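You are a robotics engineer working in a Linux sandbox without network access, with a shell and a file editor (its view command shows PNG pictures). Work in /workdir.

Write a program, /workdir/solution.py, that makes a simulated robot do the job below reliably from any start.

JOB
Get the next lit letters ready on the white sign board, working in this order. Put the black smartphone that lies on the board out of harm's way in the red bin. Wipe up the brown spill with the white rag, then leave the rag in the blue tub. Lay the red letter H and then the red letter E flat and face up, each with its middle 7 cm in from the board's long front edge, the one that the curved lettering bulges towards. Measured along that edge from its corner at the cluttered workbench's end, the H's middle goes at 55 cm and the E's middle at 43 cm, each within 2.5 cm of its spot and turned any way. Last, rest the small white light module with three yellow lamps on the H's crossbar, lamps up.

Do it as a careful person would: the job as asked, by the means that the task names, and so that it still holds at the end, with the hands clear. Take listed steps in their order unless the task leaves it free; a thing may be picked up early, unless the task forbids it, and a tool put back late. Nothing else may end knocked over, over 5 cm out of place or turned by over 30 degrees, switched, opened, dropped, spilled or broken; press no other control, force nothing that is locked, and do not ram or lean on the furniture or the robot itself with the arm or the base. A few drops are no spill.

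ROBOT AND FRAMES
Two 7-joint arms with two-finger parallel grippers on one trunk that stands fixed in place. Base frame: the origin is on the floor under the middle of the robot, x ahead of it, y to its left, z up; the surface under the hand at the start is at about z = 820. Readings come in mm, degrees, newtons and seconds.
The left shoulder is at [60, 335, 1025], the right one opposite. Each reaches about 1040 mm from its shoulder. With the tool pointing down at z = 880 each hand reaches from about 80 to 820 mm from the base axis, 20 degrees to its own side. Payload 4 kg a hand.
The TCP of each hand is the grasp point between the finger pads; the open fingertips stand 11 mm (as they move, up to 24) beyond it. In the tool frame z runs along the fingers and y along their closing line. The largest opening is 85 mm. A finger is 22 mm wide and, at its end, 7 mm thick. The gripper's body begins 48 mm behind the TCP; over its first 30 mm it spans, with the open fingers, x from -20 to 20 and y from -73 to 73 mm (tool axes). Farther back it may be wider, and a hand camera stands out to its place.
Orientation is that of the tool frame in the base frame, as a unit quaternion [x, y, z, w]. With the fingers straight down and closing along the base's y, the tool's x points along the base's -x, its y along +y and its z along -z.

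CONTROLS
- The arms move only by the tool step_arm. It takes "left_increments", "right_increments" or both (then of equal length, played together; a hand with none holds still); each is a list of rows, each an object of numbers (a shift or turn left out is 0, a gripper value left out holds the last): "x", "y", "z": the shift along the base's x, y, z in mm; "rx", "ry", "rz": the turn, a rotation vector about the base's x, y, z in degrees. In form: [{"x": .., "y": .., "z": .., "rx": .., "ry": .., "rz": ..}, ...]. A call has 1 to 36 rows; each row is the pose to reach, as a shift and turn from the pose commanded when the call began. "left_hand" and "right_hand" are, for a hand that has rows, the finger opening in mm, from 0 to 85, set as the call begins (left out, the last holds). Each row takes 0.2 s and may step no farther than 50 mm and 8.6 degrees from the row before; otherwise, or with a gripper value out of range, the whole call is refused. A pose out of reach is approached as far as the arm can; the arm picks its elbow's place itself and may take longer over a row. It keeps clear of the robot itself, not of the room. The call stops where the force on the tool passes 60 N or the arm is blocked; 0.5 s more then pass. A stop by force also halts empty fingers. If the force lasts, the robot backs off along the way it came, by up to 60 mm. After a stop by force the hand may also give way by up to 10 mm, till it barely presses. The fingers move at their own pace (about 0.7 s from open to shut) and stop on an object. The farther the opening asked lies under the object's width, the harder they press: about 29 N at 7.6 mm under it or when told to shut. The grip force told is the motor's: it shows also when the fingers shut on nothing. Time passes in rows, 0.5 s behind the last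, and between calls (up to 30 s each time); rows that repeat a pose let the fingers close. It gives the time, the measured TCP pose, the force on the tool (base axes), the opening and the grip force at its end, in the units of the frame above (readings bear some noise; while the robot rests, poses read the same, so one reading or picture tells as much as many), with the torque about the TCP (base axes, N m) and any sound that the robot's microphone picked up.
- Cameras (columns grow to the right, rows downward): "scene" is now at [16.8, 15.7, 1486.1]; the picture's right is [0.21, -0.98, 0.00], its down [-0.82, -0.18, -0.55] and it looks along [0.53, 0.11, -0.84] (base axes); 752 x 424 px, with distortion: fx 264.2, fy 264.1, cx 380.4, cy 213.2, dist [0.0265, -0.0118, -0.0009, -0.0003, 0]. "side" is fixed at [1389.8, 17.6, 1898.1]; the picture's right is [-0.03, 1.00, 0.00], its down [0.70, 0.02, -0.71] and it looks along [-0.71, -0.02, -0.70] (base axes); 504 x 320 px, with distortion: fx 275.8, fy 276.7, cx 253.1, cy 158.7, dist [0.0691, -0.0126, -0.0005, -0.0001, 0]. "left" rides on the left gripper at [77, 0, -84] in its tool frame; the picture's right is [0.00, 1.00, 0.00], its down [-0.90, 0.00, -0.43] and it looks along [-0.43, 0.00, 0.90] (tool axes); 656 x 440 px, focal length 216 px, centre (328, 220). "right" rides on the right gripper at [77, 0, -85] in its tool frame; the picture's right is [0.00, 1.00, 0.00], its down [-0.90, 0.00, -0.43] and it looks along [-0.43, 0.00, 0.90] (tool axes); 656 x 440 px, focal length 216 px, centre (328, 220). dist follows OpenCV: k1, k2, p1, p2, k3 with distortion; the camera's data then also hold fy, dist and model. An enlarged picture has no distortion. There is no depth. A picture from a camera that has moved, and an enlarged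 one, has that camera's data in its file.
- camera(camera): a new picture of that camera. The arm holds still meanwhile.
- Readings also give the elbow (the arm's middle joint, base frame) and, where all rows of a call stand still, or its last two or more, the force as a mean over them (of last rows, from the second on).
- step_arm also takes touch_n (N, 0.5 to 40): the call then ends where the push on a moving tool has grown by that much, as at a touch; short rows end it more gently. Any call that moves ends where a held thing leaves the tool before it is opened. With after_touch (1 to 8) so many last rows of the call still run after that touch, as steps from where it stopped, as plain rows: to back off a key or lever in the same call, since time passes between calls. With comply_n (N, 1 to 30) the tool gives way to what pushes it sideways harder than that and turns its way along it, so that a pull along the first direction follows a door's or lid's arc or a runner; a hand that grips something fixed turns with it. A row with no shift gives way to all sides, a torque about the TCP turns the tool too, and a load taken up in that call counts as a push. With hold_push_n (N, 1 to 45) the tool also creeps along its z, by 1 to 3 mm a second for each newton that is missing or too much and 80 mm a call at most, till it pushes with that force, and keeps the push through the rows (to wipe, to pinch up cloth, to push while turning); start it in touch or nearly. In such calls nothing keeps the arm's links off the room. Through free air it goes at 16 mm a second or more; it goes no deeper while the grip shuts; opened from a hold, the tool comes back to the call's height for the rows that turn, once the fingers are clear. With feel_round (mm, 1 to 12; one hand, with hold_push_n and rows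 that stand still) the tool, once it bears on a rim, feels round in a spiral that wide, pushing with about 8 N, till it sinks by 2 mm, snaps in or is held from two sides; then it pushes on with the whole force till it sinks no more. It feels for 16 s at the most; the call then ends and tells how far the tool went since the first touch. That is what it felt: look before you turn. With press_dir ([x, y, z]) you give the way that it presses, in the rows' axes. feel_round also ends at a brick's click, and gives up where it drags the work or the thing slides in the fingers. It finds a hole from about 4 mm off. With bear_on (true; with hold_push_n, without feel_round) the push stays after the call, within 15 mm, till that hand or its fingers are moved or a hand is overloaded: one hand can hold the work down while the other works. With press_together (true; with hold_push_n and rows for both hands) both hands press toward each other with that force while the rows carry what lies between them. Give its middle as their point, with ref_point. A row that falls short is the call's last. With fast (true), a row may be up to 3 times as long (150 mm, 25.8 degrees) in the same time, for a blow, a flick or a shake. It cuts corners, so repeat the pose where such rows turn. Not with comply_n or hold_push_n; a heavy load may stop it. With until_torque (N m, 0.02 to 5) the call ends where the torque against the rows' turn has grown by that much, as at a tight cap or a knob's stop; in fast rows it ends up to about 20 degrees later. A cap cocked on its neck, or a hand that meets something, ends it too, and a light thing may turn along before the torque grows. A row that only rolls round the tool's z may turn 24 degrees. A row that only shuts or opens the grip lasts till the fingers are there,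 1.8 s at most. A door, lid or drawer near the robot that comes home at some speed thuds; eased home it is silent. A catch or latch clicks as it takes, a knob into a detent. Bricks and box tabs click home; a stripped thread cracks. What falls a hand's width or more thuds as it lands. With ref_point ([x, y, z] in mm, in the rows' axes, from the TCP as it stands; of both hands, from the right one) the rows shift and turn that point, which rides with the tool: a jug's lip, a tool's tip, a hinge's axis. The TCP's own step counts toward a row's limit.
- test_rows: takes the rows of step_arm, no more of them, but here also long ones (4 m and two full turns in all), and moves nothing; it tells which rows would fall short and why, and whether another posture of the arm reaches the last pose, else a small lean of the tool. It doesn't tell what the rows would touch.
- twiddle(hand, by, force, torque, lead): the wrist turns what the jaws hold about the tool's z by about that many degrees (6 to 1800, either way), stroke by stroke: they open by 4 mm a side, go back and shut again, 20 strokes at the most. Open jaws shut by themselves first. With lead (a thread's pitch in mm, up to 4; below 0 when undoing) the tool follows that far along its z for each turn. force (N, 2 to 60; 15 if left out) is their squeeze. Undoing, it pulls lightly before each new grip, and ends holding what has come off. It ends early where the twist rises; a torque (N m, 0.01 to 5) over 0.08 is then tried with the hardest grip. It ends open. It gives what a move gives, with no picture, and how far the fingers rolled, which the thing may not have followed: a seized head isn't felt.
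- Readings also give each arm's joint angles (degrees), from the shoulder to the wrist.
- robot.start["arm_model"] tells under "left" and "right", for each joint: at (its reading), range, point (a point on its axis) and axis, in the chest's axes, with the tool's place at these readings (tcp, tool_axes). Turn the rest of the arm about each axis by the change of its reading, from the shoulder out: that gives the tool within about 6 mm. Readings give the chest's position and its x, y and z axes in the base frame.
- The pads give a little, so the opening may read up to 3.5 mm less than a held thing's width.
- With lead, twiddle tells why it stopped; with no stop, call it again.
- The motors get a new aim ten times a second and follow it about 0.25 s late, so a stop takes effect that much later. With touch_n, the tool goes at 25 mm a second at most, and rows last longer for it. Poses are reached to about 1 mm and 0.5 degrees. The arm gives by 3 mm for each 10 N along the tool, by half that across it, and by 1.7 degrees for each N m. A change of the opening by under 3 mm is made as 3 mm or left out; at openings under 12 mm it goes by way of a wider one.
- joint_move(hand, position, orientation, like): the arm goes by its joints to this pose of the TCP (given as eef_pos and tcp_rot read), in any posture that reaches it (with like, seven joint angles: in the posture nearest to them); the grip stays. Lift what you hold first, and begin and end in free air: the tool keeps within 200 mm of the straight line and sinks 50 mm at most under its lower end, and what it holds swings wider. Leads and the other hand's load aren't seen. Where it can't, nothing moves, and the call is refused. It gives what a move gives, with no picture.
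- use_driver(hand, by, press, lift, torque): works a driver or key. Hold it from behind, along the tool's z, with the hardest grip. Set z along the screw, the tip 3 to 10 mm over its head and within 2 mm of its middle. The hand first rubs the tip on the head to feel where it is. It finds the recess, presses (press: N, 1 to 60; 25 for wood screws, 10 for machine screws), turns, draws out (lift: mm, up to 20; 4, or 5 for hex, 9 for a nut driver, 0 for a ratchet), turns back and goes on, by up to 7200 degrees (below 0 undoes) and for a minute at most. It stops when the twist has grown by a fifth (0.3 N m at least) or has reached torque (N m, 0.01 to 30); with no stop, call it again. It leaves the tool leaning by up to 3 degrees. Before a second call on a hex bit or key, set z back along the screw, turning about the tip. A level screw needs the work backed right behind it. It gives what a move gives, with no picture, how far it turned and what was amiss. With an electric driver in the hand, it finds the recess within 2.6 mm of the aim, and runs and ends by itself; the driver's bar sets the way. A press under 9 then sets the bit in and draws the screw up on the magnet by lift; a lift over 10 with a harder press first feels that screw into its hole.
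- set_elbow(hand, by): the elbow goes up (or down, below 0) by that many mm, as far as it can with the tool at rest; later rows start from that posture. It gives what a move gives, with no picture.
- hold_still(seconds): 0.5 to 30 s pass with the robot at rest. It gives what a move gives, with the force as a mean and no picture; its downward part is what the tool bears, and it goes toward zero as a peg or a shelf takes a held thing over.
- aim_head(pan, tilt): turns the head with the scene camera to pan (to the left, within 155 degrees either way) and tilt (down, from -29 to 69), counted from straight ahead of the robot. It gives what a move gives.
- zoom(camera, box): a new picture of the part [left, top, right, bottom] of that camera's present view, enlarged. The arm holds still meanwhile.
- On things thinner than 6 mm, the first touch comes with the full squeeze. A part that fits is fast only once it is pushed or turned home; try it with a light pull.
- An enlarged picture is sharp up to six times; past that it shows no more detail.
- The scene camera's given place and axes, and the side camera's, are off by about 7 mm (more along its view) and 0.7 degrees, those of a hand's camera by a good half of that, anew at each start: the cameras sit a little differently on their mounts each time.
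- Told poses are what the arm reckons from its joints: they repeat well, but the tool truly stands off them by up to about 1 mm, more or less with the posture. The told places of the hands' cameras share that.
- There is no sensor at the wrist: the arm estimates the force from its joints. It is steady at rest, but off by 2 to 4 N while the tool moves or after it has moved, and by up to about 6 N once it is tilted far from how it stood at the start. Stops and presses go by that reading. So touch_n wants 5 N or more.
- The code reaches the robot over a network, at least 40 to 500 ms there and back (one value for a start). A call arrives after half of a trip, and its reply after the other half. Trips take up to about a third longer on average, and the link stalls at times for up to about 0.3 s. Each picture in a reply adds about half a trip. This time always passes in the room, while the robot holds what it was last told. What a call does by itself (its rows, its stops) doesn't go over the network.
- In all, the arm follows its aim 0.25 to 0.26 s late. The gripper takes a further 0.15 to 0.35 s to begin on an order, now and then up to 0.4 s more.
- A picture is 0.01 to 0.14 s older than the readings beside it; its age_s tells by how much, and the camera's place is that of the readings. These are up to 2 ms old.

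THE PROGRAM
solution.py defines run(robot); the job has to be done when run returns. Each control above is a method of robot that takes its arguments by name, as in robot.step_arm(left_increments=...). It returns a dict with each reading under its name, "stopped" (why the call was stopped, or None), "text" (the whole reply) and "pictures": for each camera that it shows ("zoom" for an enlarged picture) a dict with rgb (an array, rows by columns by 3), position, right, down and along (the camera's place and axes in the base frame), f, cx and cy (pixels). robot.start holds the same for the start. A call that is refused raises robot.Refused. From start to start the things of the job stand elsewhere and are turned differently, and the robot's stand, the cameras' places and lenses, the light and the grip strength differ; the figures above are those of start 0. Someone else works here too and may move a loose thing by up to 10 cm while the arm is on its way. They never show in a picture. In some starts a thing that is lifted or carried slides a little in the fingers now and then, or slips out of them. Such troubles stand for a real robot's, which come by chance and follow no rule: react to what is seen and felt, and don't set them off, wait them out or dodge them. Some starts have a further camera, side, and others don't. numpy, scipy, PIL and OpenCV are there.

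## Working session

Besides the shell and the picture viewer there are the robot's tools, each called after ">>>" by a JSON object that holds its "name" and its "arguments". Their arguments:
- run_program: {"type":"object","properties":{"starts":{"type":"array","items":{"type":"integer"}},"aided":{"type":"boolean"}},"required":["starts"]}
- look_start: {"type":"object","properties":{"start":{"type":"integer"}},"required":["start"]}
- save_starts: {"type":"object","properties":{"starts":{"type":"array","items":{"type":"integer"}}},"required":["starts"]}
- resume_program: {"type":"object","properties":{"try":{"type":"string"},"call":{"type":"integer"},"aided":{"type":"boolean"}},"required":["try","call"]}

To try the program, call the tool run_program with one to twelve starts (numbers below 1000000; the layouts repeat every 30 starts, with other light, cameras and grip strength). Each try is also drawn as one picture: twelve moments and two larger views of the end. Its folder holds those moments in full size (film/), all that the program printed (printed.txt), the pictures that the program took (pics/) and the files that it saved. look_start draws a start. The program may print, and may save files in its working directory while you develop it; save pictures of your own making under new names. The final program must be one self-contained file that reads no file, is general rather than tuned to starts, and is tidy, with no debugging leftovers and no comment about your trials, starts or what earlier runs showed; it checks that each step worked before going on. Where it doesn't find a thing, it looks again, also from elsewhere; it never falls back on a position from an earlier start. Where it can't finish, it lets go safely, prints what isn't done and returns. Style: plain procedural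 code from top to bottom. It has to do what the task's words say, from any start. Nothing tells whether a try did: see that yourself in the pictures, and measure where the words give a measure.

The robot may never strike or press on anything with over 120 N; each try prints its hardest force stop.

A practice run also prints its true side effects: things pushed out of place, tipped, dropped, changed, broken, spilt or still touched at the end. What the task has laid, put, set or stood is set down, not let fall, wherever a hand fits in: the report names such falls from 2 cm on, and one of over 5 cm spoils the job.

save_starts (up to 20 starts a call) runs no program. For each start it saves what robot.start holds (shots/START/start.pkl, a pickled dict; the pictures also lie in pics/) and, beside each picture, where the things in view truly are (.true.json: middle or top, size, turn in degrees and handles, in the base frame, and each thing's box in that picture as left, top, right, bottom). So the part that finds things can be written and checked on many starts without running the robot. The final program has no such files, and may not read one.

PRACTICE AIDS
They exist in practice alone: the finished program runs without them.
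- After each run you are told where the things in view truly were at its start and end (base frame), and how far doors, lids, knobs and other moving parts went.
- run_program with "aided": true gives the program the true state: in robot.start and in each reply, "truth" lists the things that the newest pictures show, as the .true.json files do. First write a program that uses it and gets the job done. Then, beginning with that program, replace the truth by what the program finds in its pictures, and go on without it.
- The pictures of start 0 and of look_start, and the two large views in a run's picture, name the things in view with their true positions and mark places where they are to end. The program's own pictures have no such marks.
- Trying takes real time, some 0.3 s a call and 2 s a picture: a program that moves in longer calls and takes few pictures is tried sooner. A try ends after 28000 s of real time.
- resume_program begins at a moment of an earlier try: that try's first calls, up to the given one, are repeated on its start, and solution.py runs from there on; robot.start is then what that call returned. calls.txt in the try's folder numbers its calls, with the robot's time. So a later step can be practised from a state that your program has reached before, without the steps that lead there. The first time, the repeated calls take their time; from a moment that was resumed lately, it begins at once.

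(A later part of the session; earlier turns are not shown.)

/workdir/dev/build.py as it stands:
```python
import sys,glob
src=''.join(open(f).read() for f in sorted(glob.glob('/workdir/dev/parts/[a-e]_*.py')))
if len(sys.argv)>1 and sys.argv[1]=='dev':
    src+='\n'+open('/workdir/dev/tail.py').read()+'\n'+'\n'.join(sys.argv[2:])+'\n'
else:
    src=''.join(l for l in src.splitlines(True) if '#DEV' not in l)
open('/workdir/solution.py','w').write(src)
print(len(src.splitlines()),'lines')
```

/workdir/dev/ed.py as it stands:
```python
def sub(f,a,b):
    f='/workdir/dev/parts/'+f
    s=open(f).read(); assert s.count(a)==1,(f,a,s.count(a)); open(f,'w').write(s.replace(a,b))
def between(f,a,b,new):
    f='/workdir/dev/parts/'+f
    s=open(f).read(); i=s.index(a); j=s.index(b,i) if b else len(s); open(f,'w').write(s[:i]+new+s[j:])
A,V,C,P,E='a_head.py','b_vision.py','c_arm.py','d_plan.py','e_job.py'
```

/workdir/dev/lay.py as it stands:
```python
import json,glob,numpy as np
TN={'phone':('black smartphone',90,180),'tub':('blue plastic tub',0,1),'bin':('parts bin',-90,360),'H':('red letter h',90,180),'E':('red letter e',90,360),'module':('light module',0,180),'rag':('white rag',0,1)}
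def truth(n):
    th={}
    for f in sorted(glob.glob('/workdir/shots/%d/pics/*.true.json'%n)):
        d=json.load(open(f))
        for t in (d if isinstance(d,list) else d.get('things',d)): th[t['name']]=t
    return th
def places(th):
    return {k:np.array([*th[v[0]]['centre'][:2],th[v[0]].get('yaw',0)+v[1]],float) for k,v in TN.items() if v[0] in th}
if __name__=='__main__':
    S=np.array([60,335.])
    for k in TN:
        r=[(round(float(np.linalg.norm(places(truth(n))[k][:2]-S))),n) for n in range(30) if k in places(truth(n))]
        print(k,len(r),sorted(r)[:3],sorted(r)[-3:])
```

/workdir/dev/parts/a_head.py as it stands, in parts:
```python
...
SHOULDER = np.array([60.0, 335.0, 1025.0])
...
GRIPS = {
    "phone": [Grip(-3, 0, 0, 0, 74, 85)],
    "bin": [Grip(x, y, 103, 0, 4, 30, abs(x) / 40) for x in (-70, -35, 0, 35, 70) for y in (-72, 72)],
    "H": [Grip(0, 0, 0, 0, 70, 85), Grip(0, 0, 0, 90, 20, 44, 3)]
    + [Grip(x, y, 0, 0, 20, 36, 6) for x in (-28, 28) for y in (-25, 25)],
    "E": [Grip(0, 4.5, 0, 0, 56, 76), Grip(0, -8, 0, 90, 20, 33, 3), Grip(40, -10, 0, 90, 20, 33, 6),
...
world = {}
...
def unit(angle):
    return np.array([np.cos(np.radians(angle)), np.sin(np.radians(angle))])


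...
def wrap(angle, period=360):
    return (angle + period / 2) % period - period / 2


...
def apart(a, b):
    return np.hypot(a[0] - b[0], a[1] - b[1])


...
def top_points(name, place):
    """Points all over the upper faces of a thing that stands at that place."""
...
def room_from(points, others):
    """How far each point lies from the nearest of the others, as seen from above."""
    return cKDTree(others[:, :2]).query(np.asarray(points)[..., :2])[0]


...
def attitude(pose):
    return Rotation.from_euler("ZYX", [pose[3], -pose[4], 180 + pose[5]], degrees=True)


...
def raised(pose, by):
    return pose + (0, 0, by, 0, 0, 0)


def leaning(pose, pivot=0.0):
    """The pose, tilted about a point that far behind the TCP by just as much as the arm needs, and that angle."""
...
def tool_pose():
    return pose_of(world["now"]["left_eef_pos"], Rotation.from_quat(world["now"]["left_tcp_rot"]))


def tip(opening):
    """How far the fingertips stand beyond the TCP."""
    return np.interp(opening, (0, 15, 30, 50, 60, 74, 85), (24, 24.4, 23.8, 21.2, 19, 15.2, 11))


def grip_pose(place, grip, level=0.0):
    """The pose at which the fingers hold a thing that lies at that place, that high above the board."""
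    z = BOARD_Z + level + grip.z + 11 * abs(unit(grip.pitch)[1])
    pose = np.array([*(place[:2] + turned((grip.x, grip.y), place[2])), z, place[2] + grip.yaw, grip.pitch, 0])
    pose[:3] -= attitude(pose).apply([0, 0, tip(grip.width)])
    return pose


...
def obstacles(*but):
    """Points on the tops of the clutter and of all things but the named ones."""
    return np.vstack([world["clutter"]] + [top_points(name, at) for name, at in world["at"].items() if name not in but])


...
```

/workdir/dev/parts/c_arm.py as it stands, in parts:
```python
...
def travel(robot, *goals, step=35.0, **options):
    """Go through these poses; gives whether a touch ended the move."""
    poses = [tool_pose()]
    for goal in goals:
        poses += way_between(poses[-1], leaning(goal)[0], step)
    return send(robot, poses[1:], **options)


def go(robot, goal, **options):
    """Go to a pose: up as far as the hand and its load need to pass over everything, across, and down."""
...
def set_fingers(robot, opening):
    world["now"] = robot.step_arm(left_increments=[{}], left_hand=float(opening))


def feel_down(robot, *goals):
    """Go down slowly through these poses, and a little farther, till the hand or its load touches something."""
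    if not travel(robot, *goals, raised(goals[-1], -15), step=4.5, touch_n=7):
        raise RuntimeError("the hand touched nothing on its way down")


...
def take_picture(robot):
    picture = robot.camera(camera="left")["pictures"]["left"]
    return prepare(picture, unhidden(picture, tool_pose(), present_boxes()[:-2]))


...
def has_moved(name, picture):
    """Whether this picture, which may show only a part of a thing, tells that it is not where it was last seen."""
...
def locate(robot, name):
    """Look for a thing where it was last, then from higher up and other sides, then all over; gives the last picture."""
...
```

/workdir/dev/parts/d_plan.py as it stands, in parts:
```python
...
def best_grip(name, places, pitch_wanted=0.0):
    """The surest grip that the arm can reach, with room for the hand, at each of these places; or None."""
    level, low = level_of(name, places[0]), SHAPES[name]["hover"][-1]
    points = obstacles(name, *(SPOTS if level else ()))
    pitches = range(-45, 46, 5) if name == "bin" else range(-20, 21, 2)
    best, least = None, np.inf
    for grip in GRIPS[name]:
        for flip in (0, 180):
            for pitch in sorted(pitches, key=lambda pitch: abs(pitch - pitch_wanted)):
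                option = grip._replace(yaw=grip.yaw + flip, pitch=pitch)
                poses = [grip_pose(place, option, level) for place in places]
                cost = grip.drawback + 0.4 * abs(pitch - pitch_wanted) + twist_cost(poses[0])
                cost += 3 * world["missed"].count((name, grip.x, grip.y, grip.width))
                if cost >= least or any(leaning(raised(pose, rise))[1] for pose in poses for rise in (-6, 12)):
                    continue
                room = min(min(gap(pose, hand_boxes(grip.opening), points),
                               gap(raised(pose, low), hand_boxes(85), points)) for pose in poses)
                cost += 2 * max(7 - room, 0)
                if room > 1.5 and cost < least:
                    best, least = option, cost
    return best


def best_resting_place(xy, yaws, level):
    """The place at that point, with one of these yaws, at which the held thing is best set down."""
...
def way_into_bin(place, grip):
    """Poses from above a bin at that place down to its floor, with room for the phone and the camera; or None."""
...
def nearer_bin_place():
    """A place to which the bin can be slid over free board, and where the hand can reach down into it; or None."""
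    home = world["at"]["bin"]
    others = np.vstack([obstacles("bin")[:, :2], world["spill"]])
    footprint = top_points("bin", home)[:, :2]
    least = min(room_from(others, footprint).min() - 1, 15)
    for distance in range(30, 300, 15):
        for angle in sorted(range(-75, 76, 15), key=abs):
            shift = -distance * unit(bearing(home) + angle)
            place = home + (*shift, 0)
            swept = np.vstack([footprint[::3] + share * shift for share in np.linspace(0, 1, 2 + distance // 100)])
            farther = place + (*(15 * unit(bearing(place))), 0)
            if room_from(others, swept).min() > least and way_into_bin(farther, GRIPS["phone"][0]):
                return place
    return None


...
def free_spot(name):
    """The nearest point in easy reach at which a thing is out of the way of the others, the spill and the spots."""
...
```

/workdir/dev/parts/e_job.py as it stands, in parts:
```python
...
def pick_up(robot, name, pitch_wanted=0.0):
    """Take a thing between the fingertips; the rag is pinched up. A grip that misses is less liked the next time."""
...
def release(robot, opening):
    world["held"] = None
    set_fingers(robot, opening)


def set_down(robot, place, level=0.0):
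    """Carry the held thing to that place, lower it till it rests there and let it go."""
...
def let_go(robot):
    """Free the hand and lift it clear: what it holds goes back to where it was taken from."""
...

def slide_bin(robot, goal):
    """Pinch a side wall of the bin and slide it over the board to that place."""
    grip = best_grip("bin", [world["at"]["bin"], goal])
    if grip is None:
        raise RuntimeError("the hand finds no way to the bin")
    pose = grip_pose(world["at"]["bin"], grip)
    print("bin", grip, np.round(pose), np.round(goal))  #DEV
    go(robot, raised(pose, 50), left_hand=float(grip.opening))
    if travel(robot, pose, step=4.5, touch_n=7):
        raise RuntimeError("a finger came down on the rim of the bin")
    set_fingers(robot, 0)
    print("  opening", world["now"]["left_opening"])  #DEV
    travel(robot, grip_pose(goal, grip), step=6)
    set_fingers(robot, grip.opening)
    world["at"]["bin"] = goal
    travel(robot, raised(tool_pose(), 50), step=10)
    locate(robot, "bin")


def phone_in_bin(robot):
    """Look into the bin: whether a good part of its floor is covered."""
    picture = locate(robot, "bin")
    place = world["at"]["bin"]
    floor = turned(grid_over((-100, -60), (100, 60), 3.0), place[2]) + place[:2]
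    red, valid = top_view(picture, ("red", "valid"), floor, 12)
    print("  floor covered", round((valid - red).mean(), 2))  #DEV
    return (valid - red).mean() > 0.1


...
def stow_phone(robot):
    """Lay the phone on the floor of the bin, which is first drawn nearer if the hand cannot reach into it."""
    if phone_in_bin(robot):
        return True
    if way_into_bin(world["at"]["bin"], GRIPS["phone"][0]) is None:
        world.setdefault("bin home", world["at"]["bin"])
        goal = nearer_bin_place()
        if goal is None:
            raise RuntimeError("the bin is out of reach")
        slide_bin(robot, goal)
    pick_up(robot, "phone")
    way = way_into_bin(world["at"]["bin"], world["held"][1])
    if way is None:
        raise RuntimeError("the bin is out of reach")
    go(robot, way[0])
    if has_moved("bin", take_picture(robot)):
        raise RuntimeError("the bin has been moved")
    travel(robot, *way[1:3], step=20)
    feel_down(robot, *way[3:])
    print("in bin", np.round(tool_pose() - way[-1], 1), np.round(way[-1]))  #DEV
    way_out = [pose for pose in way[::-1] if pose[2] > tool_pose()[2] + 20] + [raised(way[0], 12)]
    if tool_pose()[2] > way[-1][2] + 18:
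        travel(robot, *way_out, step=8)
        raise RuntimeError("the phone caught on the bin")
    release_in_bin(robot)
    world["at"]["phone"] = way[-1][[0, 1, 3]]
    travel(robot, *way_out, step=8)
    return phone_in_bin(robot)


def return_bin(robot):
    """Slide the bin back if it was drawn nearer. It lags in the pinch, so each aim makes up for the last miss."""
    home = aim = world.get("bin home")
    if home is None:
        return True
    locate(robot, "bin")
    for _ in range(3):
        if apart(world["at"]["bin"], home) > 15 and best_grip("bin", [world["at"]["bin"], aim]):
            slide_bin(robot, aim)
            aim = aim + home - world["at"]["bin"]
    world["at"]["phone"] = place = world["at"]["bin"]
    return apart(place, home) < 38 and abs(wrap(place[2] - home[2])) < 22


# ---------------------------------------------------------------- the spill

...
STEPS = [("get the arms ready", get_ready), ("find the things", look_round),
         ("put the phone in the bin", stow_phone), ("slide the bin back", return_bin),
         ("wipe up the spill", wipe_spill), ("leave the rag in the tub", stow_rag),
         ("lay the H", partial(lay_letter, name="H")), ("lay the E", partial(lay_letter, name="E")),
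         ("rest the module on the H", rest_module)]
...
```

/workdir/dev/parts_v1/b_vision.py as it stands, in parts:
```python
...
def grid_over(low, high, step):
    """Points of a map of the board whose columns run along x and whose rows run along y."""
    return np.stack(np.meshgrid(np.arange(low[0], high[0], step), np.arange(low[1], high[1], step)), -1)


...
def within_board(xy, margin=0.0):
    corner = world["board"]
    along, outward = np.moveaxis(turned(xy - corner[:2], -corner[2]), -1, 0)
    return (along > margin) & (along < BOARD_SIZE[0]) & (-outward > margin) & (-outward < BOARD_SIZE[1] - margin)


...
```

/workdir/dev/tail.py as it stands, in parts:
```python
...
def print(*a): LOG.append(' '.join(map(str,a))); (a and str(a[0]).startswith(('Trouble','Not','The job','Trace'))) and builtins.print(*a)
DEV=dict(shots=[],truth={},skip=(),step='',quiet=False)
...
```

```bash
cd /workdir/dev; python3 - <<'EOF'
from ed import *
between(E,'def slide_bin','def phone_in_bin','''def carry_bin(robot, goal):
    """Pinch a side wall of the bin and carry it to that place, just clear of the strips stuck on the board."""
    grip = best_grip("bin", [world["at"]["bin"], goal])
    if grip is None:
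        raise RuntimeError("the hand finds no way to the bin")
    start, end = grip_pose(world["at"]["bin"], grip), grip_pose(goal, grip)
    print("bin", grip, np.round(start), np.round(goal))  #DEV
    go(robot, raised(start, 50), left_hand=float(grip.opening))
    if has_moved("bin", take_picture(robot)):
        raise RuntimeError("the bin has been moved")
    if travel(robot, start, step=4.5, touch_n=7):
        raise RuntimeError("a finger came down on the rim of the bin")
    set_fingers(robot, 0)
    print("  opening", world["now"]["left_opening"])  #DEV
    if not 1 < world["now"]["left_opening"] < 9:
        raise RuntimeError("the fingers missed the wall of the bin")
    world.setdefault("bin home", world["at"]["bin"])
    travel(robot, raised(start, 12), raised(start, 15), raised(end, 15), step=12)
    travel(robot, raised(end, -2), step=3, touch_n=7)
    set_fingers(robot, grip.opening)
    world["at"]["bin"] = goal
    travel(robot, raised(tool_pose(), 50), step=10)
    locate(robot, "bin")


''')
between(E,'''    if way_into_bin(world["at"]["bin"], GRIPS["phone"][0]) is None:''','''    pick_up(robot, "phone")''','''    if way_into_bin(world["at"]["bin"], GRIPS["phone"][0]) is None:
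        carry_bin(robot, nearer_bin_place())
''')
sub(E,'which is first drawn nearer if','which is first brought nearer if')
between(E,'def return_bin','# ---------------------------------------------------------------- the spill','''def return_bin(robot):
    """Put the bin back where it stood, if it was brought nearer."""
    home = world.get("bin home")
    if home is None:
        return True
    locate(robot, "bin")
    carry_bin(robot, home)
    world["at"]["phone"] = place = world["at"]["bin"]
    return apart(place, home) < 25 and abs(wrap(place[2] - home[2])) < 15


''')
sub(E,'"slide the bin back"','"put the bin back"')
sub(P,'"""A place to which the bin can be slid over free board, and where the hand can reach down into it; or None."""','"""A place to which the bin can be moved over free board, and where the hand can reach down into it."""')
sub(P,'''                return place
    return None
''','''                return place
    raise RuntimeError("there is no room for the bin within reach")
''')
sub(P,'pitches = range(-45, 46, 5) if','pitches = range(-10, 46, 5) if')
EOF
cat > mc.py <<'EOF'
import sys,time,pickle,glob
from lay import *
exec(''.join(open(f).read() for f in sorted(glob.glob('/workdir/dev/parts/[a-e]_*.py'))))
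rng=np.random.default_rng(1); tot={}
names=sys.argv[1].split(','); N=int(sys.argv[2])
for n in range(30):
    th=truth(n); c=np.array(th['sign board']['top'][:2])
    pouch=grid_over(c+(221,60),c+(411,260),4.).reshape(-1,2)
    sp=grid_over(c+(-145,140),c+(-93,196),4.).reshape(-1,2)
    world.update(at=places(th),held=None,missed=[],board=np.array([*(c+(-410,-610)),90]),clutter=np.c_[pouch,np.full(len(pouch),835)],spill=sp)
    for k in names:
        home=places(th)[k]; bad=[]
        for i in range(N):
            world['at']=places(th)
            if k in('H','E','module','rag','tub'): world['at'].pop('phone')
            for _ in range(200):
                p=home+(*(rng.uniform(10,100)*unit(rng.uniform(0,360))),rng.uniform(-10,10)); tp=top_points(k,p)
                if room_from(tp,obstacles(k)).min()>8 and within_board(tp[:,:2],0).all(): break
            else: p=home
            world['at'][k]=p
            if k=='bin':
                try:
                    ok=way_into_bin(p,GRIPS['phone'][0]) is not None
                    if not ok:
                        g=nearer_bin_place(); ok=best_grip('bin',[p,g]) is not None; world['at']['bin']=g
                    ok=ok and best_grip('phone',[world['at']['phone']]) is not None
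                except RuntimeError: ok=False
            else: ok=best_grip(k,[p]) is not None
            t=tot.setdefault(k,[0,0,0]); t[0]+=1
            if not ok:
                far=apart(p,SHOULDER)>(900 if k=='bin' else 705); t[1 if far else 2]+=1; bad.append(int(apart(p,SHOULDER)))
        if bad: print(n,k,bad)
print(tot)
EOF
timeout 550 python3 mc.py phone,H,E,module,rag 12 | tail -32; python3 tp.py | cut -c1-130 | grep "NONE\|None"
```

```text
1 phone [646]
5 module [143]
8 phone [581, 595]
16 phone [550]
20 phone [609, 587, 633]
25 phone [600, 611]
28 phone [746, 734]
{'phone': [360, 2, 9], 'H': [360, 0, 0], 'E': [360, 0, 0], 'module': [360, 0, 1], 'rag': [360, 0, 0]}
```

```bash
cd /workdir/dev; python3 build.py dev; (timeout 500 python3 mc.py bin 6 | tail -12)
```

```text
1254 lines
10 bin [1002]
18 bin [869, 836]
27 bin [834, 780]
{'bin': [180, 1, 4]}
```

>>> {"name": "run_program", "arguments": {"starts": [394,427,400], "aided": true}}

```text
start 394: the program ran to its end; ended at 344 s after 152 calls; force stops 0; side effects: black smartphone was let fall 3 cm into its place; picture: runs/026_start394/film.png
truly, at the start (base frame, mm): black smartphone middle [697.0, 455.0, 825.0], turned -111.0 degrees; parts bin middle [511.0, 724.0, 883.0], turned -136.0 degrees; white rag middle [505.0, 298.0, 827.0], its own corners [[437.0, 293.0, 822.0], [458.0, 268.0, 821.0], [540.0, 241.0, 821.0], [508.0, 239.0, 827.0]], 52% lying open; blue plastic tub middle [656.0, 286.0, 843.0], turned -173.0 degrees; red letter h middle [267.0, 843.0, 825.0], turned -90.0 degrees; sign board top [590.0, 350.0, 820.0], turned -90.0 degrees; red letter e middle [240.0, 571.0, 825.0], turned -90.0 degrees; light module middle [391.0, 222.0, 822.0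], turned -38.0 degrees; curled blue liner scrap middle [355.0, 31.0, 834.0], its own corners [[388.0, -42.0, 837.0], [385.0, 61.0, 829.0], [389.0, 63.0, 827.0], [388.0, -37.0, 837.0]], 66% lying open; blue backing liner middle [485.0, 60.0, 829.0], its own corners [[412.0, 71.0, 826.0], [830.0, 196.0, 823.0], [830.0, 196.0, 829.0], [411.0, 67.0, 822.0]], 99% lying open; self-adhesive light strip middle [484.0, 60.0, 829.0], its own corners [[452.0, 55.0, 821.0], [831.0, 195.0, 823.0], [831.0, 195.0, 829.0], [451.0, 50.0, 821.0]], 98% lying open
truly, at the end (base frame, mm): black smartphone middle [503.0, 725.0, 830.0], turned 44.0 degrees; parts bin middle [510.0, 723.0, 883.0], turned -136.0 degrees; white rag middle [658.0, 290.0, 837.0], its own corners [[598.0, 287.0, 846.0], [615.0, 271.0, 825.0], [675.0, 265.0, 825.0], [660.0, 251.0, 824.0]], 26% lying open; blue plastic tub middle [656.0, 286.0, 843.0], turned -173.0 degrees; red letter h middle [249.0, 292.0, 826.0], turned -100.0 degrees; sign board top [590.0, 350.0, 820.0], turned -90.0 degrees; red letter e middle [249.0, 170.0, 825.0], turned -130.0 degrees; light module middle [246.0, 294.0, 833.0], turned -100.0 degrees; curled blue liner scrap middle [355.0, 31.0, 834.0], its own corners [[388.0, -42.0, 837.0], [385.0, 61.0, 829.0], [389.0, 63.0, 827.0], [388.0, -37.0, 837.0]], 66% lying open; self-adhesive light strip middle [484.0, 60.0, 829.0], its own corners [[452.0, 55.0, 821.0], [831.0, 195.0, 823.0], [831.0, 195.0, 829.0], [451.0, 50.0, 821.0]], 98% lying open; blue backing liner middle [485.0, 60.0, 829.0], its own corners [[412.0, 71.0, 826.0], [830.0, 196.0, 823.0], [830.0, 196.0, 829.0], [411.0, 67.0, 822.0]], 99% lying open
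truly, parts that move: black smartphone side button slides from 0 (shut) to 1 (open) mm: -0 at the start, -0 to -0 on the way, -0 at the end
Trouble: the phone is no longer in the fingers.
Trouble: the E is no longer in the fingers.
The job is done.

start 427: the program ran to its end; ended at 326 s after 170 calls; force stops 0; side effects: none; picture: runs/026_start427/film.png
truly, at the start (base frame, mm): black smartphone middle [623.0, 336.0, 825.0], turned -114.0 degrees; parts bin middle [639.0, 766.0, 884.0], turned 150.0 degrees; white rag middle [505.0, 148.0, 827.0], its own corners [[437.0, 143.0, 822.0], [458.0, 118.0, 821.0], [540.0, 91.0, 821.0], [508.0, 89.0, 827.0]], 52% lying open; blue plastic tub middle [678.0, 163.0, 843.0], turned 100.0 degrees; red letter h middle [241.0, 632.0, 825.0], turned -90.0 degrees; sign board top [590.0, 200.0, 820.0], turned -90.0 degrees; red letter e middle [224.0, 427.0, 825.0], turned -90.0 degrees; light module middle [412.0, 304.0, 822.0], turned 73.0 degrees; curled blue liner scrap middle [355.0, -119.0, 834.0], its own corners [[388.0, -192.0, 837.0], [385.0, -89.0, 829.0], [389.0, -87.0, 827.0], [388.0, -187.0, 837.0]], 66% lying open; self-adhesive light strip middle [484.0, -90.0, 829.0], its own corners [[452.0, -95.0, 821.0], [831.0, 45.0, 823.0], [831.0, 45.0, 829.0], [451.0, -100.0, 821.0]], 98% lying open; blue backing liner middle [485.0, -90.0, 829.0], its own corners [[412.0, -79.0, 826.0], [830.0, 46.0, 823.0], [830.0, 46.0, 829.0], [411.0, -83.0, 822.0]], 99% lying open
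truly, at the end (base frame, mm): black smartphone middle [641.0, 766.0, 830.0], turned -29.0 degrees; parts bin middle [639.0, 765.0, 884.0], turned 150.0 degrees; white rag middle [676.0, 164.0, 837.0], its own corners [[623.0, 151.0, 835.0], [651.0, 131.0, 824.0], [708.0, 135.0, 824.0], [701.0, 135.0, 825.0]], 25% lying open; blue plastic tub middle [678.0, 163.0, 843.0], turned 100.0 degrees; red letter h middle [250.0, 141.0, 826.0], turned -140.0 degrees; sign board top [590.0, 200.0, 820.0], turned -90.0 degrees; red letter e middle [250.0, 21.0, 825.0], turned -130.0 degrees; light module middle [250.0, 141.0, 833.0], turned 40.0 degrees; curled blue liner scrap middle [355.0, -119.0, 834.0], its own corners [[388.0, -192.0, 837.0], [385.0, -89.0, 829.0], [389.0, -87.0, 827.0], [388.0, -187.0, 837.0]], 66% lying open; self-adhesive light strip middle [484.0, -90.0, 829.0], its own corners [[452.0, -95.0, 821.0], [831.0, 45.0, 823.0], [831.0, 45.0, 829.0], [451.0, -100.0, 821.0]], 98% lying open; blue backing liner middle [485.0, -90.0, 829.0], its own corners [[412.0, -79.0, 826.0], [830.0, 46.0, 823.0], [830.0, 46.0, 829.0], [411.0, -83.0, 822.0]], 99% lying open
truly, parts that move: black smartphone side button slides from 0 (shut) to 1 (open) mm: -0 at the start, -0 to -0 on the way, -0 at the end
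Trouble: the module is no longer in the fingers.
Trouble: the module has been moved.
The job is done.

start 400: the program ran to its end; ended at 395 s after 179 calls; force stops 0; side effects: phone was dropped, not set down; black smartphone was let fall 11 cm into its place; picture: runs/026_start400/film.png
truly, at the start (base frame, mm): black smartphone middle [660.0, 557.0, 825.0], turned 120.0 degrees; parts bin middle [877.0, 750.0, 882.0], turned -20.0 degrees; white rag middle [505.0, 248.0, 827.0], its own corners [[437.0, 243.0, 822.0], [458.0, 218.0, 821.0], [540.0, 191.0, 821.0], [508.0, 189.0, 827.0]], 52% lying open; blue plastic tub middle [644.0, 319.0, 843.0], turned 96.0 degrees; red letter h middle [276.0, 733.0, 825.0], turned -90.0 degrees; sign board top [590.0, 300.0, 820.0], turned -90.0 degrees; red letter e middle [250.0, 526.0, 825.0], turned -90.0 degrees; light module middle [201.0, 454.0, 822.0], turned -44.0 degrees; blue backing liner middle [485.0, 10.0, 829.0], its own corners [[412.0, 21.0, 826.0], [830.0, 146.0, 823.0], [830.0, 146.0, 829.0], [411.0, 17.0, 822.0]], 99% lying open; self-adhesive light strip middle [484.0, 10.0, 829.0], its own corners [[452.0, 5.0, 821.0], [831.0, 145.0, 823.0], [831.0, 145.0, 829.0], [451.0, 1.0, 821.0]], 98% lying open; curled blue liner scrap middle [355.0, -19.0, 834.0], its own corners [[388.0, -92.0, 837.0], [385.0, 11.0, 829.0], [389.0, 13.0, 827.0], [388.0, -87.0, 837.0]], 66% lying open
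truly, at the end (base frame, mm): black smartphone middle [890.0, 699.0, 861.0], turned 159.0 degrees; parts bin middle [877.0, 749.0, 883.0], turned -21.0 degrees; white rag middle [641.0, 319.0, 837.0], its own corners [[585.0, 301.0, 861.0], [602.0, 294.0, 836.0], [654.0, 284.0, 824.0], [651.0, 291.0, 835.0]], 27% lying open; blue plastic tub middle [644.0, 319.0, 843.0], turned 96.0 degrees; red letter h middle [249.0, 238.0, 826.0], turned -120.0 degrees; sign board top [590.0, 300.0, 820.0], turned -90.0 degrees; red letter e middle [249.0, 118.0, 825.0], turned -140.0 degrees; light module middle [249.0, 237.0, 833.0], turned -120.0 degrees; curled blue liner scrap middle [355.0, -19.0, 834.0], its own corners [[388.0, -92.0, 837.0], [385.0, 11.0, 829.0], [389.0, 13.0, 827.0], [388.0, -87.0, 837.0]], 66% lying open; self-adhesive light strip middle [484.0, 10.0, 829.0], its own corners [[452.0, 5.0, 821.0], [831.0, 145.0, 823.0], [831.0, 145.0, 829.0], [451.0, 1.0, 821.0]], 98% lying open; blue backing liner middle [485.0, 10.0, 829.0], its own corners [[412.0, 21.0, 826.0], [830.0, 146.0, 823.0], [830.0, 146.0, 829.0], [411.0, 17.0, 822.0]], 99% lying open
truly, parts that move: black smartphone side button slides from 0 (shut) to 1 (open) mm: -0 at the start, -0 to -0 on the way, -0 at the end
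Trouble: the phone is no longer in the fingers.
The job is done.
```

```bash
cd /workdir; for s in 400 394; do sed -n '/put the phone/,/put the bin back/p' runs/026_start$s/log.txt | cut -c1-150; done; sed -n '40,62p' runs/026_start400/calls.txt | tr '\n' ';'; echo; sed -n '19,38p' runs/026_start394/calls.txt | tr '\n' ';'; grep -h "left \[\|tub\|rag (" runs/026_start*/log.txt | cut -c1-140
```

```text
== put the phone in the bin t=67
  #14 bin [876 747 249] moved 1 [0.97, 0.96] err -0.8 -3.3 -1.4
  floor covered 0.0
bin Grip(x=70, y=-72, z=103, yaw=180, width=4, opening=30, drawback=1.75, pitch=30) [779. 697. 949. 429.  30.   0.] [652. 759. 249.]
  moved? bin [-0.6  1.8  0.8] 0.98 0.99
  opening 3.2
  #16 bin [652 759 248] moved 1 [0.98, 0.98, 0.98] err -1.1 -3.0 -1.0
  #17 phone [659 557 210] moved 2 [0.92, 0.14, 0.02] err -0.8 -0.3 -0.2
  moved? phone [1.6 1.2 0.3] 0.86 0.86
phone (-3, 0, 0, 180, 74, 85, 0, 2) level 0.3
  moved? phone [1.4 0.8 1.2] 0.8 0.81
  opening 74.0
Trouble: the phone is no longer in the fingers.
  #20 bin [653 762 248] moved 3 [0.86, 0.86, 0.86] err -0.4 -0.9 0.3
  floor covered 0.28
== put the bin back t=129
== put the phone in the bin t=38
  #7 bin [510 724 135] moved 1 [0.99, 0.99, 0.99] err -0.7 0.1 0.5
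  floor covered 0.0
  #8 phone [698 455 339] moved 3 [0.92, 0.92, 0.38] err 1.2 -0.5 -0.1
  moved? phone [-1.   0.6  0.5] 0.89 0.9
phone (-3, 0, 0, 0, 74, 85, 0, 0) level -0.4
  moved? phone [-1.2  0.8  0.9] 0.9 0.92
  opening 74.1
  moved? bin [-1.2  0.6  0. ] 0.98 0.98
Trouble: the phone is no longer in the fingers.
  #12 bin [510 724 135] moved 0 [0.86, 0.86, 0.86] err 0.1 0.8 0.5
  floor covered 0.36
== put the bin back t=94
40 100.6 s step_arm;41 102.5 s step_arm;42 105.2 s step_arm;43 105.3 s camera;44 109.8 s step_arm;45 110.0 s camera;46 111.7 s step_arm;47 111.8 s camera;48 113.0 s step_arm;49 115.8 s step_arm;50 116.8 s step_arm;51 117.0 s camera;52 119.0 s step_arm;53 122.7 s step_arm;54 124.3 s hold_still;55 125.8 s step_arm;56 126.7 s step_arm;57 129.4 s step_arm;58 129.6 s camera;59 132.7 s step_arm;60 132.9 s camera;61 137.9 s step_arm;62 138.1 s camera;
19 60.1 s step_arm;20 60.5 s camera;21 62.5 s step_arm;22 62.9 s camera;23 64.2 s step_arm;24 67.4 s step_arm;25 68.7 s step_arm;26 69.1 s camera;27 71.5 s step_arm;28 77.9 s step_arm;29 78.2 s camera;30 80.1 s step_arm;31 83.0 s step_arm;32 84.9 s hold_still;33 86.5 s step_arm;34 89.0 s step_arm;35 93.7 s step_arm;36 94.0 s camera;37 99.9 s step_arm;38 100.3 s camera;  #6 tub [654 286   0]  [0.97] err -2.2 0.4 0.0
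rag (0, 0, 0, 0, 7, 60, 0, 0) level 2.8
  left [9460, 8340, 7196, 1876] 0.02 8328 143.4
  left [128, 0, 0, 0] 0.02 0 175.8
== leave the rag in the tub t=176
  #19 tub [655 286   0] moved 1 [0.99] err -1.4 0.3 0.0
  moved? tub [0. 0. 0.] 0.0 0.0
in tub [-0.8  0.2  0.5 -0.3 -0.1 -0.1]
  #21 tub [655 287   0] moved 1 [0.72, 0.72, 0.72] err -1.1 0.8 0.0
  tub covered 0.52
  #6 tub [642 317   0]  [0.97] err -2.1 -1.7 0.0
  #13 tub [642 317   0] moved 0 [0.97] err -2.3 -1.6 0.0
rag (0, 0, 0, 0, 7, 60, 0, 0) level 2.9
  left [12008, 10660, 8212, 2272] 0.02 10644 209.4
  left [6008, 3320, 1264, 180] 0.02 3292 243.0
  left [448, 84, 0, 0] 0.02 48 270.9
  left [32, 0, 0, 0] 0.02 0 287.7
== leave the rag in the tub t=288
  #32 tub [642 317   0] moved 0 [0.98] err -2.0 -1.6 0.0
  moved? tub [0. 0. 0.] 0.0 0.0
in tub [ 0.  -0.3  0.1 -0.1  0.  -0.1]
  #34 tub [642 317   0] moved 0 [0.67, 0.67, 0.67] err -1.7 -1.6 0.0
  tub covered 0.49
  #6 tub [678 164   0]  [0.96] err 0.5 0.9 0.0
rag (0, 0, 0, 330, 7, 60, 0, 0) level 3.2
  left [11144, 9952, 8372, 2016] 0.02 9952 153.7
  left [1508, 388, 0, 0] 0.02 348 183.7
  left [0, 0, 0, 0] 0.02 0 204.3
== leave the rag in the tub t=204
  #24 tub [679 163   0] moved 1 [0.99] err 1.0 0.4 0.0
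  moved? tub [0. 0. 0.] 0.0 0.0
in tub [-0.2 -0.1  0.4 -0.1  0.  -0.3]
  #26 tub [679 164   0] moved 1 [0.72, 0.72, 0.72] err 1.4 0.7 0.0
  tub covered 0.44
```

```bash
cd /workdir/dev; cat > exp1.py <<'EOF'
def trial(robot):
    pick_up(robot,"phone")
    grip=world["held"][1]; E_=world["at"]["E"]
    place=best_resting_place(E_,E_[2]+np.array([0,180]),10)
    set_pose=leaning(grip_pose(place,grip,10),-tip(grip.width))[0]
    go(robot,raised(set_pose,20)); feel_down(robot,set_pose); release(robot,85); world["at"]["phone"]=place
    feel_down(robot,raised(set_pose,-14)); z=tool_pose()[2]; travel(robot,raised(tool_pose(),5.5)); set_fingers(robot,0)
    builtins.print("deep",round(z-set_pose[2],1),world["now"]["left_opening"],np.round(set_pose))
    world["held"]=("phone",grip); base=raised(tool_pose(),25); last=None; t0=world["now"]["clock"]
    for i in range(36):
        try: travel(robot,base+(40*(i%2),0,0,0,0,0),step=8)
        except RuntimeError as e: builtins.print("lost at %.0f"%(world["now"]["clock"]-t0),e); return True
        r=robot.camera(camera="left"); t=[t for t in r["truth"] if t["name"]=="black smartphone"]
        if t:
            p=tool_pose(); loc=attitude(p).inv().apply(np.array(t[0]["centre"])-p[:3]); cur=np.array([*loc,wrap(t[0]["yaw"]-p[3],180)])
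            if last is None or np.abs(cur-last).max()>1.8: builtins.print("%.0f"%(world["now"]["clock"]-t0),np.round(cur,1),world["now"]["left_opening"]); last=cur
    builtins.print("kept",round(world["now"]["clock"]-t0)); return True
STEPS[2:]=[("trial",trial)]
EOF
python3 build.py dev "$(cat exp1.py)"
```

```text
1271 lines
```

>>> {"name": "run_program", "arguments": {"starts": [400,394,365,381], "aided": true}}

```text
start 400: the program ran to its end; ended at 157 s after 110 calls; force stops 0; side effects: none; picture: runs/027_start400/film.png
truly, at the start (base frame, mm): black smartphone middle [660.0, 557.0, 825.0], turned 120.0 degrees; parts bin middle [877.0, 750.0, 882.0], turned -20.0 degrees; white rag middle [505.0, 248.0, 827.0], its own corners [[437.0, 243.0, 822.0], [458.0, 218.0, 821.0], [540.0, 191.0, 821.0], [508.0, 189.0, 827.0]], 52% lying open; blue plastic tub middle [644.0, 319.0, 843.0], turned 96.0 degrees; red letter h middle [276.0, 733.0, 825.0], turned -90.0 degrees; sign board top [590.0, 300.0, 820.0], turned -90.0 degrees; red letter e middle [250.0, 526.0, 825.0], turned -90.0 degrees; light module middle [201.0, 454.0, 822.0], turned -44.0 degrees; blue backing liner middle [485.0, 10.0, 829.0], its own corners [[412.0, 21.0, 826.0], [830.0, 146.0, 823.0], [830.0, 146.0, 829.0], [411.0, 17.0, 822.0]], 99% lying open; self-adhesive light strip middle [484.0, 10.0, 829.0], its own corners [[452.0, 5.0, 821.0], [831.0, 145.0, 823.0], [831.0, 145.0, 829.0], [451.0, 1.0, 821.0]], 98% lying open; curled blue liner scrap middle [355.0, -19.0, 834.0], its own corners [[388.0, -92.0, 837.0], [385.0, 11.0, 829.0], [389.0, 13.0, 827.0], [388.0, -87.0, 837.0]], 66% lying open
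truly, at the end (base frame, mm): black smartphone middle [250.0, 525.0, 835.0], turned 90.0 degrees; parts bin middle [877.0, 750.0, 882.0], turned -20.0 degrees; white rag middle [505.0, 248.0, 827.0], its own corners [[437.0, 243.0, 822.0], [458.0, 218.0, 821.0], [540.0, 191.0, 821.0], [508.0, 189.0, 827.0]], 52% lying open; blue plastic tub middle [644.0, 319.0, 843.0], turned 96.0 degrees; red letter h middle [276.0, 733.0, 825.0], turned -90.0 degrees; sign board top [590.0, 300.0, 820.0], turned -90.0 degrees; red letter e middle [251.0, 525.0, 825.0], turned -90.0 degrees; light module middle [201.0, 454.0, 822.0], turned -44.0 degrees; black smartphone side button middle [225.0, 562.0, 835.0], slid to -0.0 (shut 0.0, open 1.0)
truly, parts that move: black smartphone side button slides from 0 (shut) to 1 (open) mm: -0 at the start, -0 to -0 on the way, -0 at the end
deep -14.1 74.0 [252. 524. 845.   0.  -0.   0.]
2 [-2.3 -0.2  1.6 89.5] 74.0
30 [ -2.5  -0.6   1.2 -90. ] 74.0
32 [-2.3 -0.7  1.4 89.4] 74.0
75 [ -2.   -0.2   6.7 -89.6] 74.0
77 [-3.1 -0.4  6.8 89.9] 74.0
kept 77
The job is done.

start 394: the program ran to its end; ended at 188 s after 110 calls; force stops 0; side effects: none; picture: runs/027_start394/film.png
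truly, at the start (base frame, mm): black smartphone middle [697.0, 455.0, 825.0], turned -111.0 degrees; parts bin middle [511.0, 724.0, 883.0], turned -136.0 degrees; white rag middle [505.0, 298.0, 827.0], its own corners [[437.0, 293.0, 822.0], [458.0, 268.0, 821.0], [540.0, 241.0, 821.0], [508.0, 239.0, 827.0]], 52% lying open; blue plastic tub middle [656.0, 286.0, 843.0], turned -173.0 degrees; red letter h middle [267.0, 843.0, 825.0], turned -90.0 degrees; sign board top [590.0, 350.0, 820.0], turned -90.0 degrees; red letter e middle [240.0, 571.0, 825.0], turned -90.0 degrees; light module middle [391.0, 222.0, 822.0], turned -38.0 degrees; curled blue liner scrap middle [355.0, 31.0, 834.0], its own corners [[388.0, -42.0, 837.0], [385.0, 61.0, 829.0], [389.0, 63.0, 827.0], [388.0, -37.0, 837.0]], 66% lying open; blue backing liner middle [485.0, 60.0, 829.0], its own corners [[412.0, 71.0, 826.0], [830.0, 196.0, 823.0], [830.0, 196.0, 829.0], [411.0, 67.0, 822.0]], 99% lying open; self-adhesive light strip middle [484.0, 60.0, 829.0], its own corners [[452.0, 55.0, 821.0], [831.0, 195.0, 823.0], [831.0, 195.0, 829.0], [451.0, 50.0, 821.0]], 98% lying open
truly, at the end (base frame, mm): black smartphone middle [238.0, 574.0, 835.0], turned -90.0 degrees; parts bin middle [511.0, 724.0, 883.0], turned -136.0 degrees; white rag middle [505.0, 298.0, 827.0], its own corners [[437.0, 293.0, 822.0], [458.0, 268.0, 821.0], [540.0, 241.0, 821.0], [508.0, 239.0, 827.0]], 52% lying open; blue plastic tub middle [656.0, 286.0, 843.0], turned -173.0 degrees; red letter h middle [267.0, 843.0, 825.0], turned -90.0 degrees; sign board top [590.0, 350.0, 820.0], turned -90.0 degrees; red letter e middle [241.0, 571.0, 825.0], turned -90.0 degrees; light module middle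 [391.0, 222.0, 822.0], turned -38.0 degrees; black smartphone side button middle [263.0, 536.0, 835.0], slid to -0.0 (shut 0.0, open 1.0)
truly, parts that move: black smartphone side button slides from 0 (shut) to 1 (open) mm: -0 at the start, -0 to -0 on the way, -0 at the end
deep -14.6 74.1 [236. 572. 845.   0.  -0.   0.]
2 [ 1.5 -0.8  1.5 89.8] 74.1
20 [ 1.  -0.9  6.4 89.9] 74.1
33 [ 2.9 -1.1  6.7 89.8] 74.1
kept 93
The job is done.

start 365: the program ran to its end; ended at 130 s after 89 calls; force stops 0; side effects: none; picture: runs/027_start365/film.png
truly, at the start (base frame, mm): black smartphone middle [680.0, 368.0, 825.0], turned -153.0 degrees; parts bin middle [698.0, 730.0, 883.0], turned -44.0 degrees; white rag middle [505.0, 148.0, 827.0], its own corners [[437.0, 143.0, 822.0], [458.0, 118.0, 821.0], [540.0, 91.0, 821.0], [508.0, 89.0, 827.0]], 52% lying open; blue plastic tub middle [670.0, 140.0, 843.0], turned -90.0 degrees; red letter h middle [279.0, 505.0, 825.0], turned -90.0 degrees; sign board top [590.0, 200.0, 820.0], turned -90.0 degrees; red letter e middle [251.0, 424.0, 825.0], turned -90.0 degrees; light module middle [238.0, 273.0, 822.0], turned 96.0 degrees; curled blue liner scrap middle [355.0, -119.0, 834.0], its own corners [[388.0, -192.0, 837.0], [385.0, -89.0, 829.0], [389.0, -87.0, 827.0], [388.0, -187.0, 837.0]], 66% lying open; self-adhesive light strip middle [484.0, -90.0, 829.0], its own corners [[452.0, -95.0, 821.0], [831.0, 45.0, 823.0], [831.0, 45.0, 829.0], [451.0, -100.0, 821.0]], 98% lying open; blue backing liner middle [485.0, -90.0, 829.0], its own corners [[412.0, -79.0, 826.0], [830.0, 46.0, 823.0], [830.0, 46.0, 829.0], [411.0, -83.0, 822.0]], 99% lying open
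truly, at the end (base frame, mm): black smartphone middle [246.0, 428.0, 835.0], turned -88.0 degrees; parts bin middle [698.0, 730.0, 883.0], turned -44.0 degrees; white rag middle [505.0, 148.0, 827.0], its own corners [[437.0, 143.0, 822.0], [458.0, 118.0, 821.0], [540.0, 91.0, 821.0], [508.0, 89.0, 827.0]], 52% lying open; blue plastic tub middle [670.0, 140.0, 843.0], turned -90.0 degrees; red letter h middle [279.0, 505.0, 825.0], turned -90.0 degrees; sign board top [590.0, 200.0, 820.0], turned -90.0 degrees; red letter e middle [251.0, 424.0, 825.0], turned -89.0 degrees; light module middle [238.0, 273.0, 822.0], turned 96.0 degrees; black smartphone side button middle [273.0, 392.0, 835.0], slid to -0.0 (shut 0.0, open 1.0)
truly, parts that move: black smartphone side button slides from 0 (shut) to 1 (open) mm: -0 at the start, -0 to -0 on the way, -0 at the end
deep -3.7 74.1 [248. 424. 845.   0.  -1.  -1.]
2 [  0.7  -0.2  11.9 -89.1] 74.1
20 [  1.   -0.3  17.1 -90. ] 74.1
22 [ 1.3 -0.4 16.6 89.9] 74.1
29 [  2.   -0.2  16.6 -90. ] 74.1
31 [ 1.9  0.3 17.  89.9] 74.1
33 [  1.4   0.6  16.6 -90. ] 74.1
56 [  1.4  -2.7  24.4 -89.9] 74.1
lost at 58 the phone is no longer in the fingers
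The job is done.

start 381: the program ran to its end; ended at 152 s after 110 calls; force stops 0; side effects: none; picture: runs/027_start381/film.png
truly, at the start (base frame, mm): black smartphone middle [704.0, 307.0, 825.0], turned 124.0 degrees; parts bin middle [818.0, 665.0, 883.0], turned 147.0 degrees; white rag middle [505.0, 148.0, 827.0], its own corners [[437.0, 143.0, 822.0], [458.0, 118.0, 821.0], [540.0, 91.0, 821.0], [508.0, 89.0, 827.0]], 52% lying open; blue plastic tub middle [670.0, 140.0, 843.0], turned -90.0 degrees; red letter h middle [295.0, 607.0, 825.0], turned -90.0 degrees; sign board top [590.0, 200.0, 820.0], turned -90.0 degrees; red letter e middle [253.0, 393.0, 825.0], turned -90.0 degrees; light module middle [493.0, 284.0, 822.0], turned -54.0 degrees; curled blue liner scrap middle [355.0, -119.0, 834.0], its own corners [[388.0, -192.0, 837.0], [385.0, -89.0, 829.0], [389.0, -87.0, 827.0], [388.0, -187.0, 837.0]], 66% lying open; self-adhesive light strip middle [484.0, -90.0, 829.0], its own corners [[452.0, -95.0, 821.0], [831.0, 45.0, 823.0], [831.0, 45.0, 829.0], [451.0, -100.0, 821.0]], 98% lying open; blue backing liner middle [485.0, -90.0, 829.0], its own corners [[412.0, -79.0, 826.0], [830.0, 46.0, 823.0], [830.0, 46.0, 829.0], [411.0, -83.0, 822.0]], 99% lying open
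truly, at the end (base frame, mm): black smartphone middle [262.0, 395.0, 835.0], turned 89.0 degrees; parts bin middle [818.0, 665.0, 883.0], turned 147.0 degrees; white rag middle [505.0, 148.0, 827.0], its own corners [[437.0, 143.0, 822.0], [458.0, 118.0, 821.0], [540.0, 91.0, 821.0], [508.0, 89.0, 827.0]], 52% lying open; blue plastic tub middle [670.0, 140.0, 843.0], turned -90.0 degrees; red letter h middle [295.0, 607.0, 825.0], turned -90.0 degrees; sign board top [590.0, 200.0, 820.0], turned -90.0 degrees; red letter e middle [254.0, 394.0, 825.0], turned -91.0 degrees; light module middle [493.0, 284.0, 822.0], turned -54.0 degrees; black smartphone side button middle [238.0, 432.0, 835.0], slid to -0.0 (shut 0.0, open 1.0)
truly, parts that move: black smartphone side button slides from 0 (shut) to 1 (open) mm: -0 at the start, -0 to -0 on the way, -0 at the end
deep -12.9 73.8 [257. 394. 845.  -1.  -2.  -1.]
1 [-3.   0.9  3.3 90. ] 73.8
24 [-3.1  0.8  6.8 90. ] 73.8
28 [ -2.7   0.2   6.7 -89.9] 73.8
34 [-3.5  0.2  6.9 90. ] 73.8
38 [ 2.7  0.7  8.3 89.8] 73.8
44 [  2.3   0.2   7.6 -89.9] 73.8
48 [ 2.2  0.9  8.  90. ] 73.8
50 [  2.9   0.3   7.5 -89.6] 73.8
52 [ 2.1  0.1  8.1 90. ] 73.8
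56 [  2.5   0.8   8.2 -89.9] 73.8
58 [ 2.5  0.5  7.1 89.9] 73.8
60 [ 6.1 -0.   7.2 90. ] 73.8
kept 72
The job is done.
```

```bash
cd /workdir/dev; cat > exp2.py <<'EOF'
def trial(robot):
    world["at"]["E"]=world["at"]["E"]
    pick_up(robot,"E"); spot=np.array([330,720.]) if world["at"]["H"][1]<560 else np.array([330,world["at"]["H"][1]-330.])
    spot=free_spot("phone"); spot=min([p for p in grid_over((250,50),(600,900),20.).reshape(-1,2) if 260<apart(p,SHOULDER)<560 and within_board(p,130)],key=lambda p:-room_from(p,obstacles("E","phone")))
    set_down(robot,best_resting_place(spot,range(0,360,15),0)); locate(robot,"E")
    home=world["at"]["phone"].copy(); out=[]
    def depth():
        r=robot.camera(camera="left"); t=[t for t in r["truth"] if t["name"]=="black smartphone"]
        p=tool_pose(); return round(float(attitude(p).inv().apply(np.array(t[0]["centre"])-p[:3])[2])) if t else None
    for i in range(8):
        kind="s"; t0=world["now"]["clock"]
        try:
            kind="p"; pick_up(robot,"phone"); t0=world["now"]["clock"]; kind="s"
            grip=world["held"][1]; E_=world["at"]["E"]
            place=best_resting_place(E_,E_[2]+np.array([0,180]),10)
            set_pose=leaning(grip_pose(place,grip,10),-tip(grip.width))[0]
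            go(robot,raised(set_pose,25)); feel_down(robot,set_pose); out.append("s%.0f:%s"%(world["now"]["clock"]-t0,depth())); release(robot,85); world["at"]["phone"]=place
            kind="p"; feel_down(robot,raised(set_pose,-14)); travel(robot,raised(tool_pose(),5)); set_fingers(robot,0)
            world["held"]=("phone",grip); t0=world["now"]["clock"]; kind="d"
            back=leaning(grip_pose(home,grip),-15)[0]
            go(robot,raised(back,60)); feel_down(robot,back); out.append("d%.0f:%s"%(world["now"]["clock"]-t0,depth())); release(robot,85); world["at"]["phone"]=home
            travel(robot,raised(tool_pose(),40))
        except RuntimeError as e:
            out.append("%s-LOST%.0f"%(kind,world["now"]["clock"]-t0) if "no longer" in str(e) else str(e)); let_go(robot)
            try: locate(robot,"phone")
            except RuntimeError: break
    builtins.print(" ".join(out)); return True
STEPS[2:]=[("trial",trial)]
EOF
python3 build.py dev "$(cat exp2.py)"
```

```text
1281 lines
```

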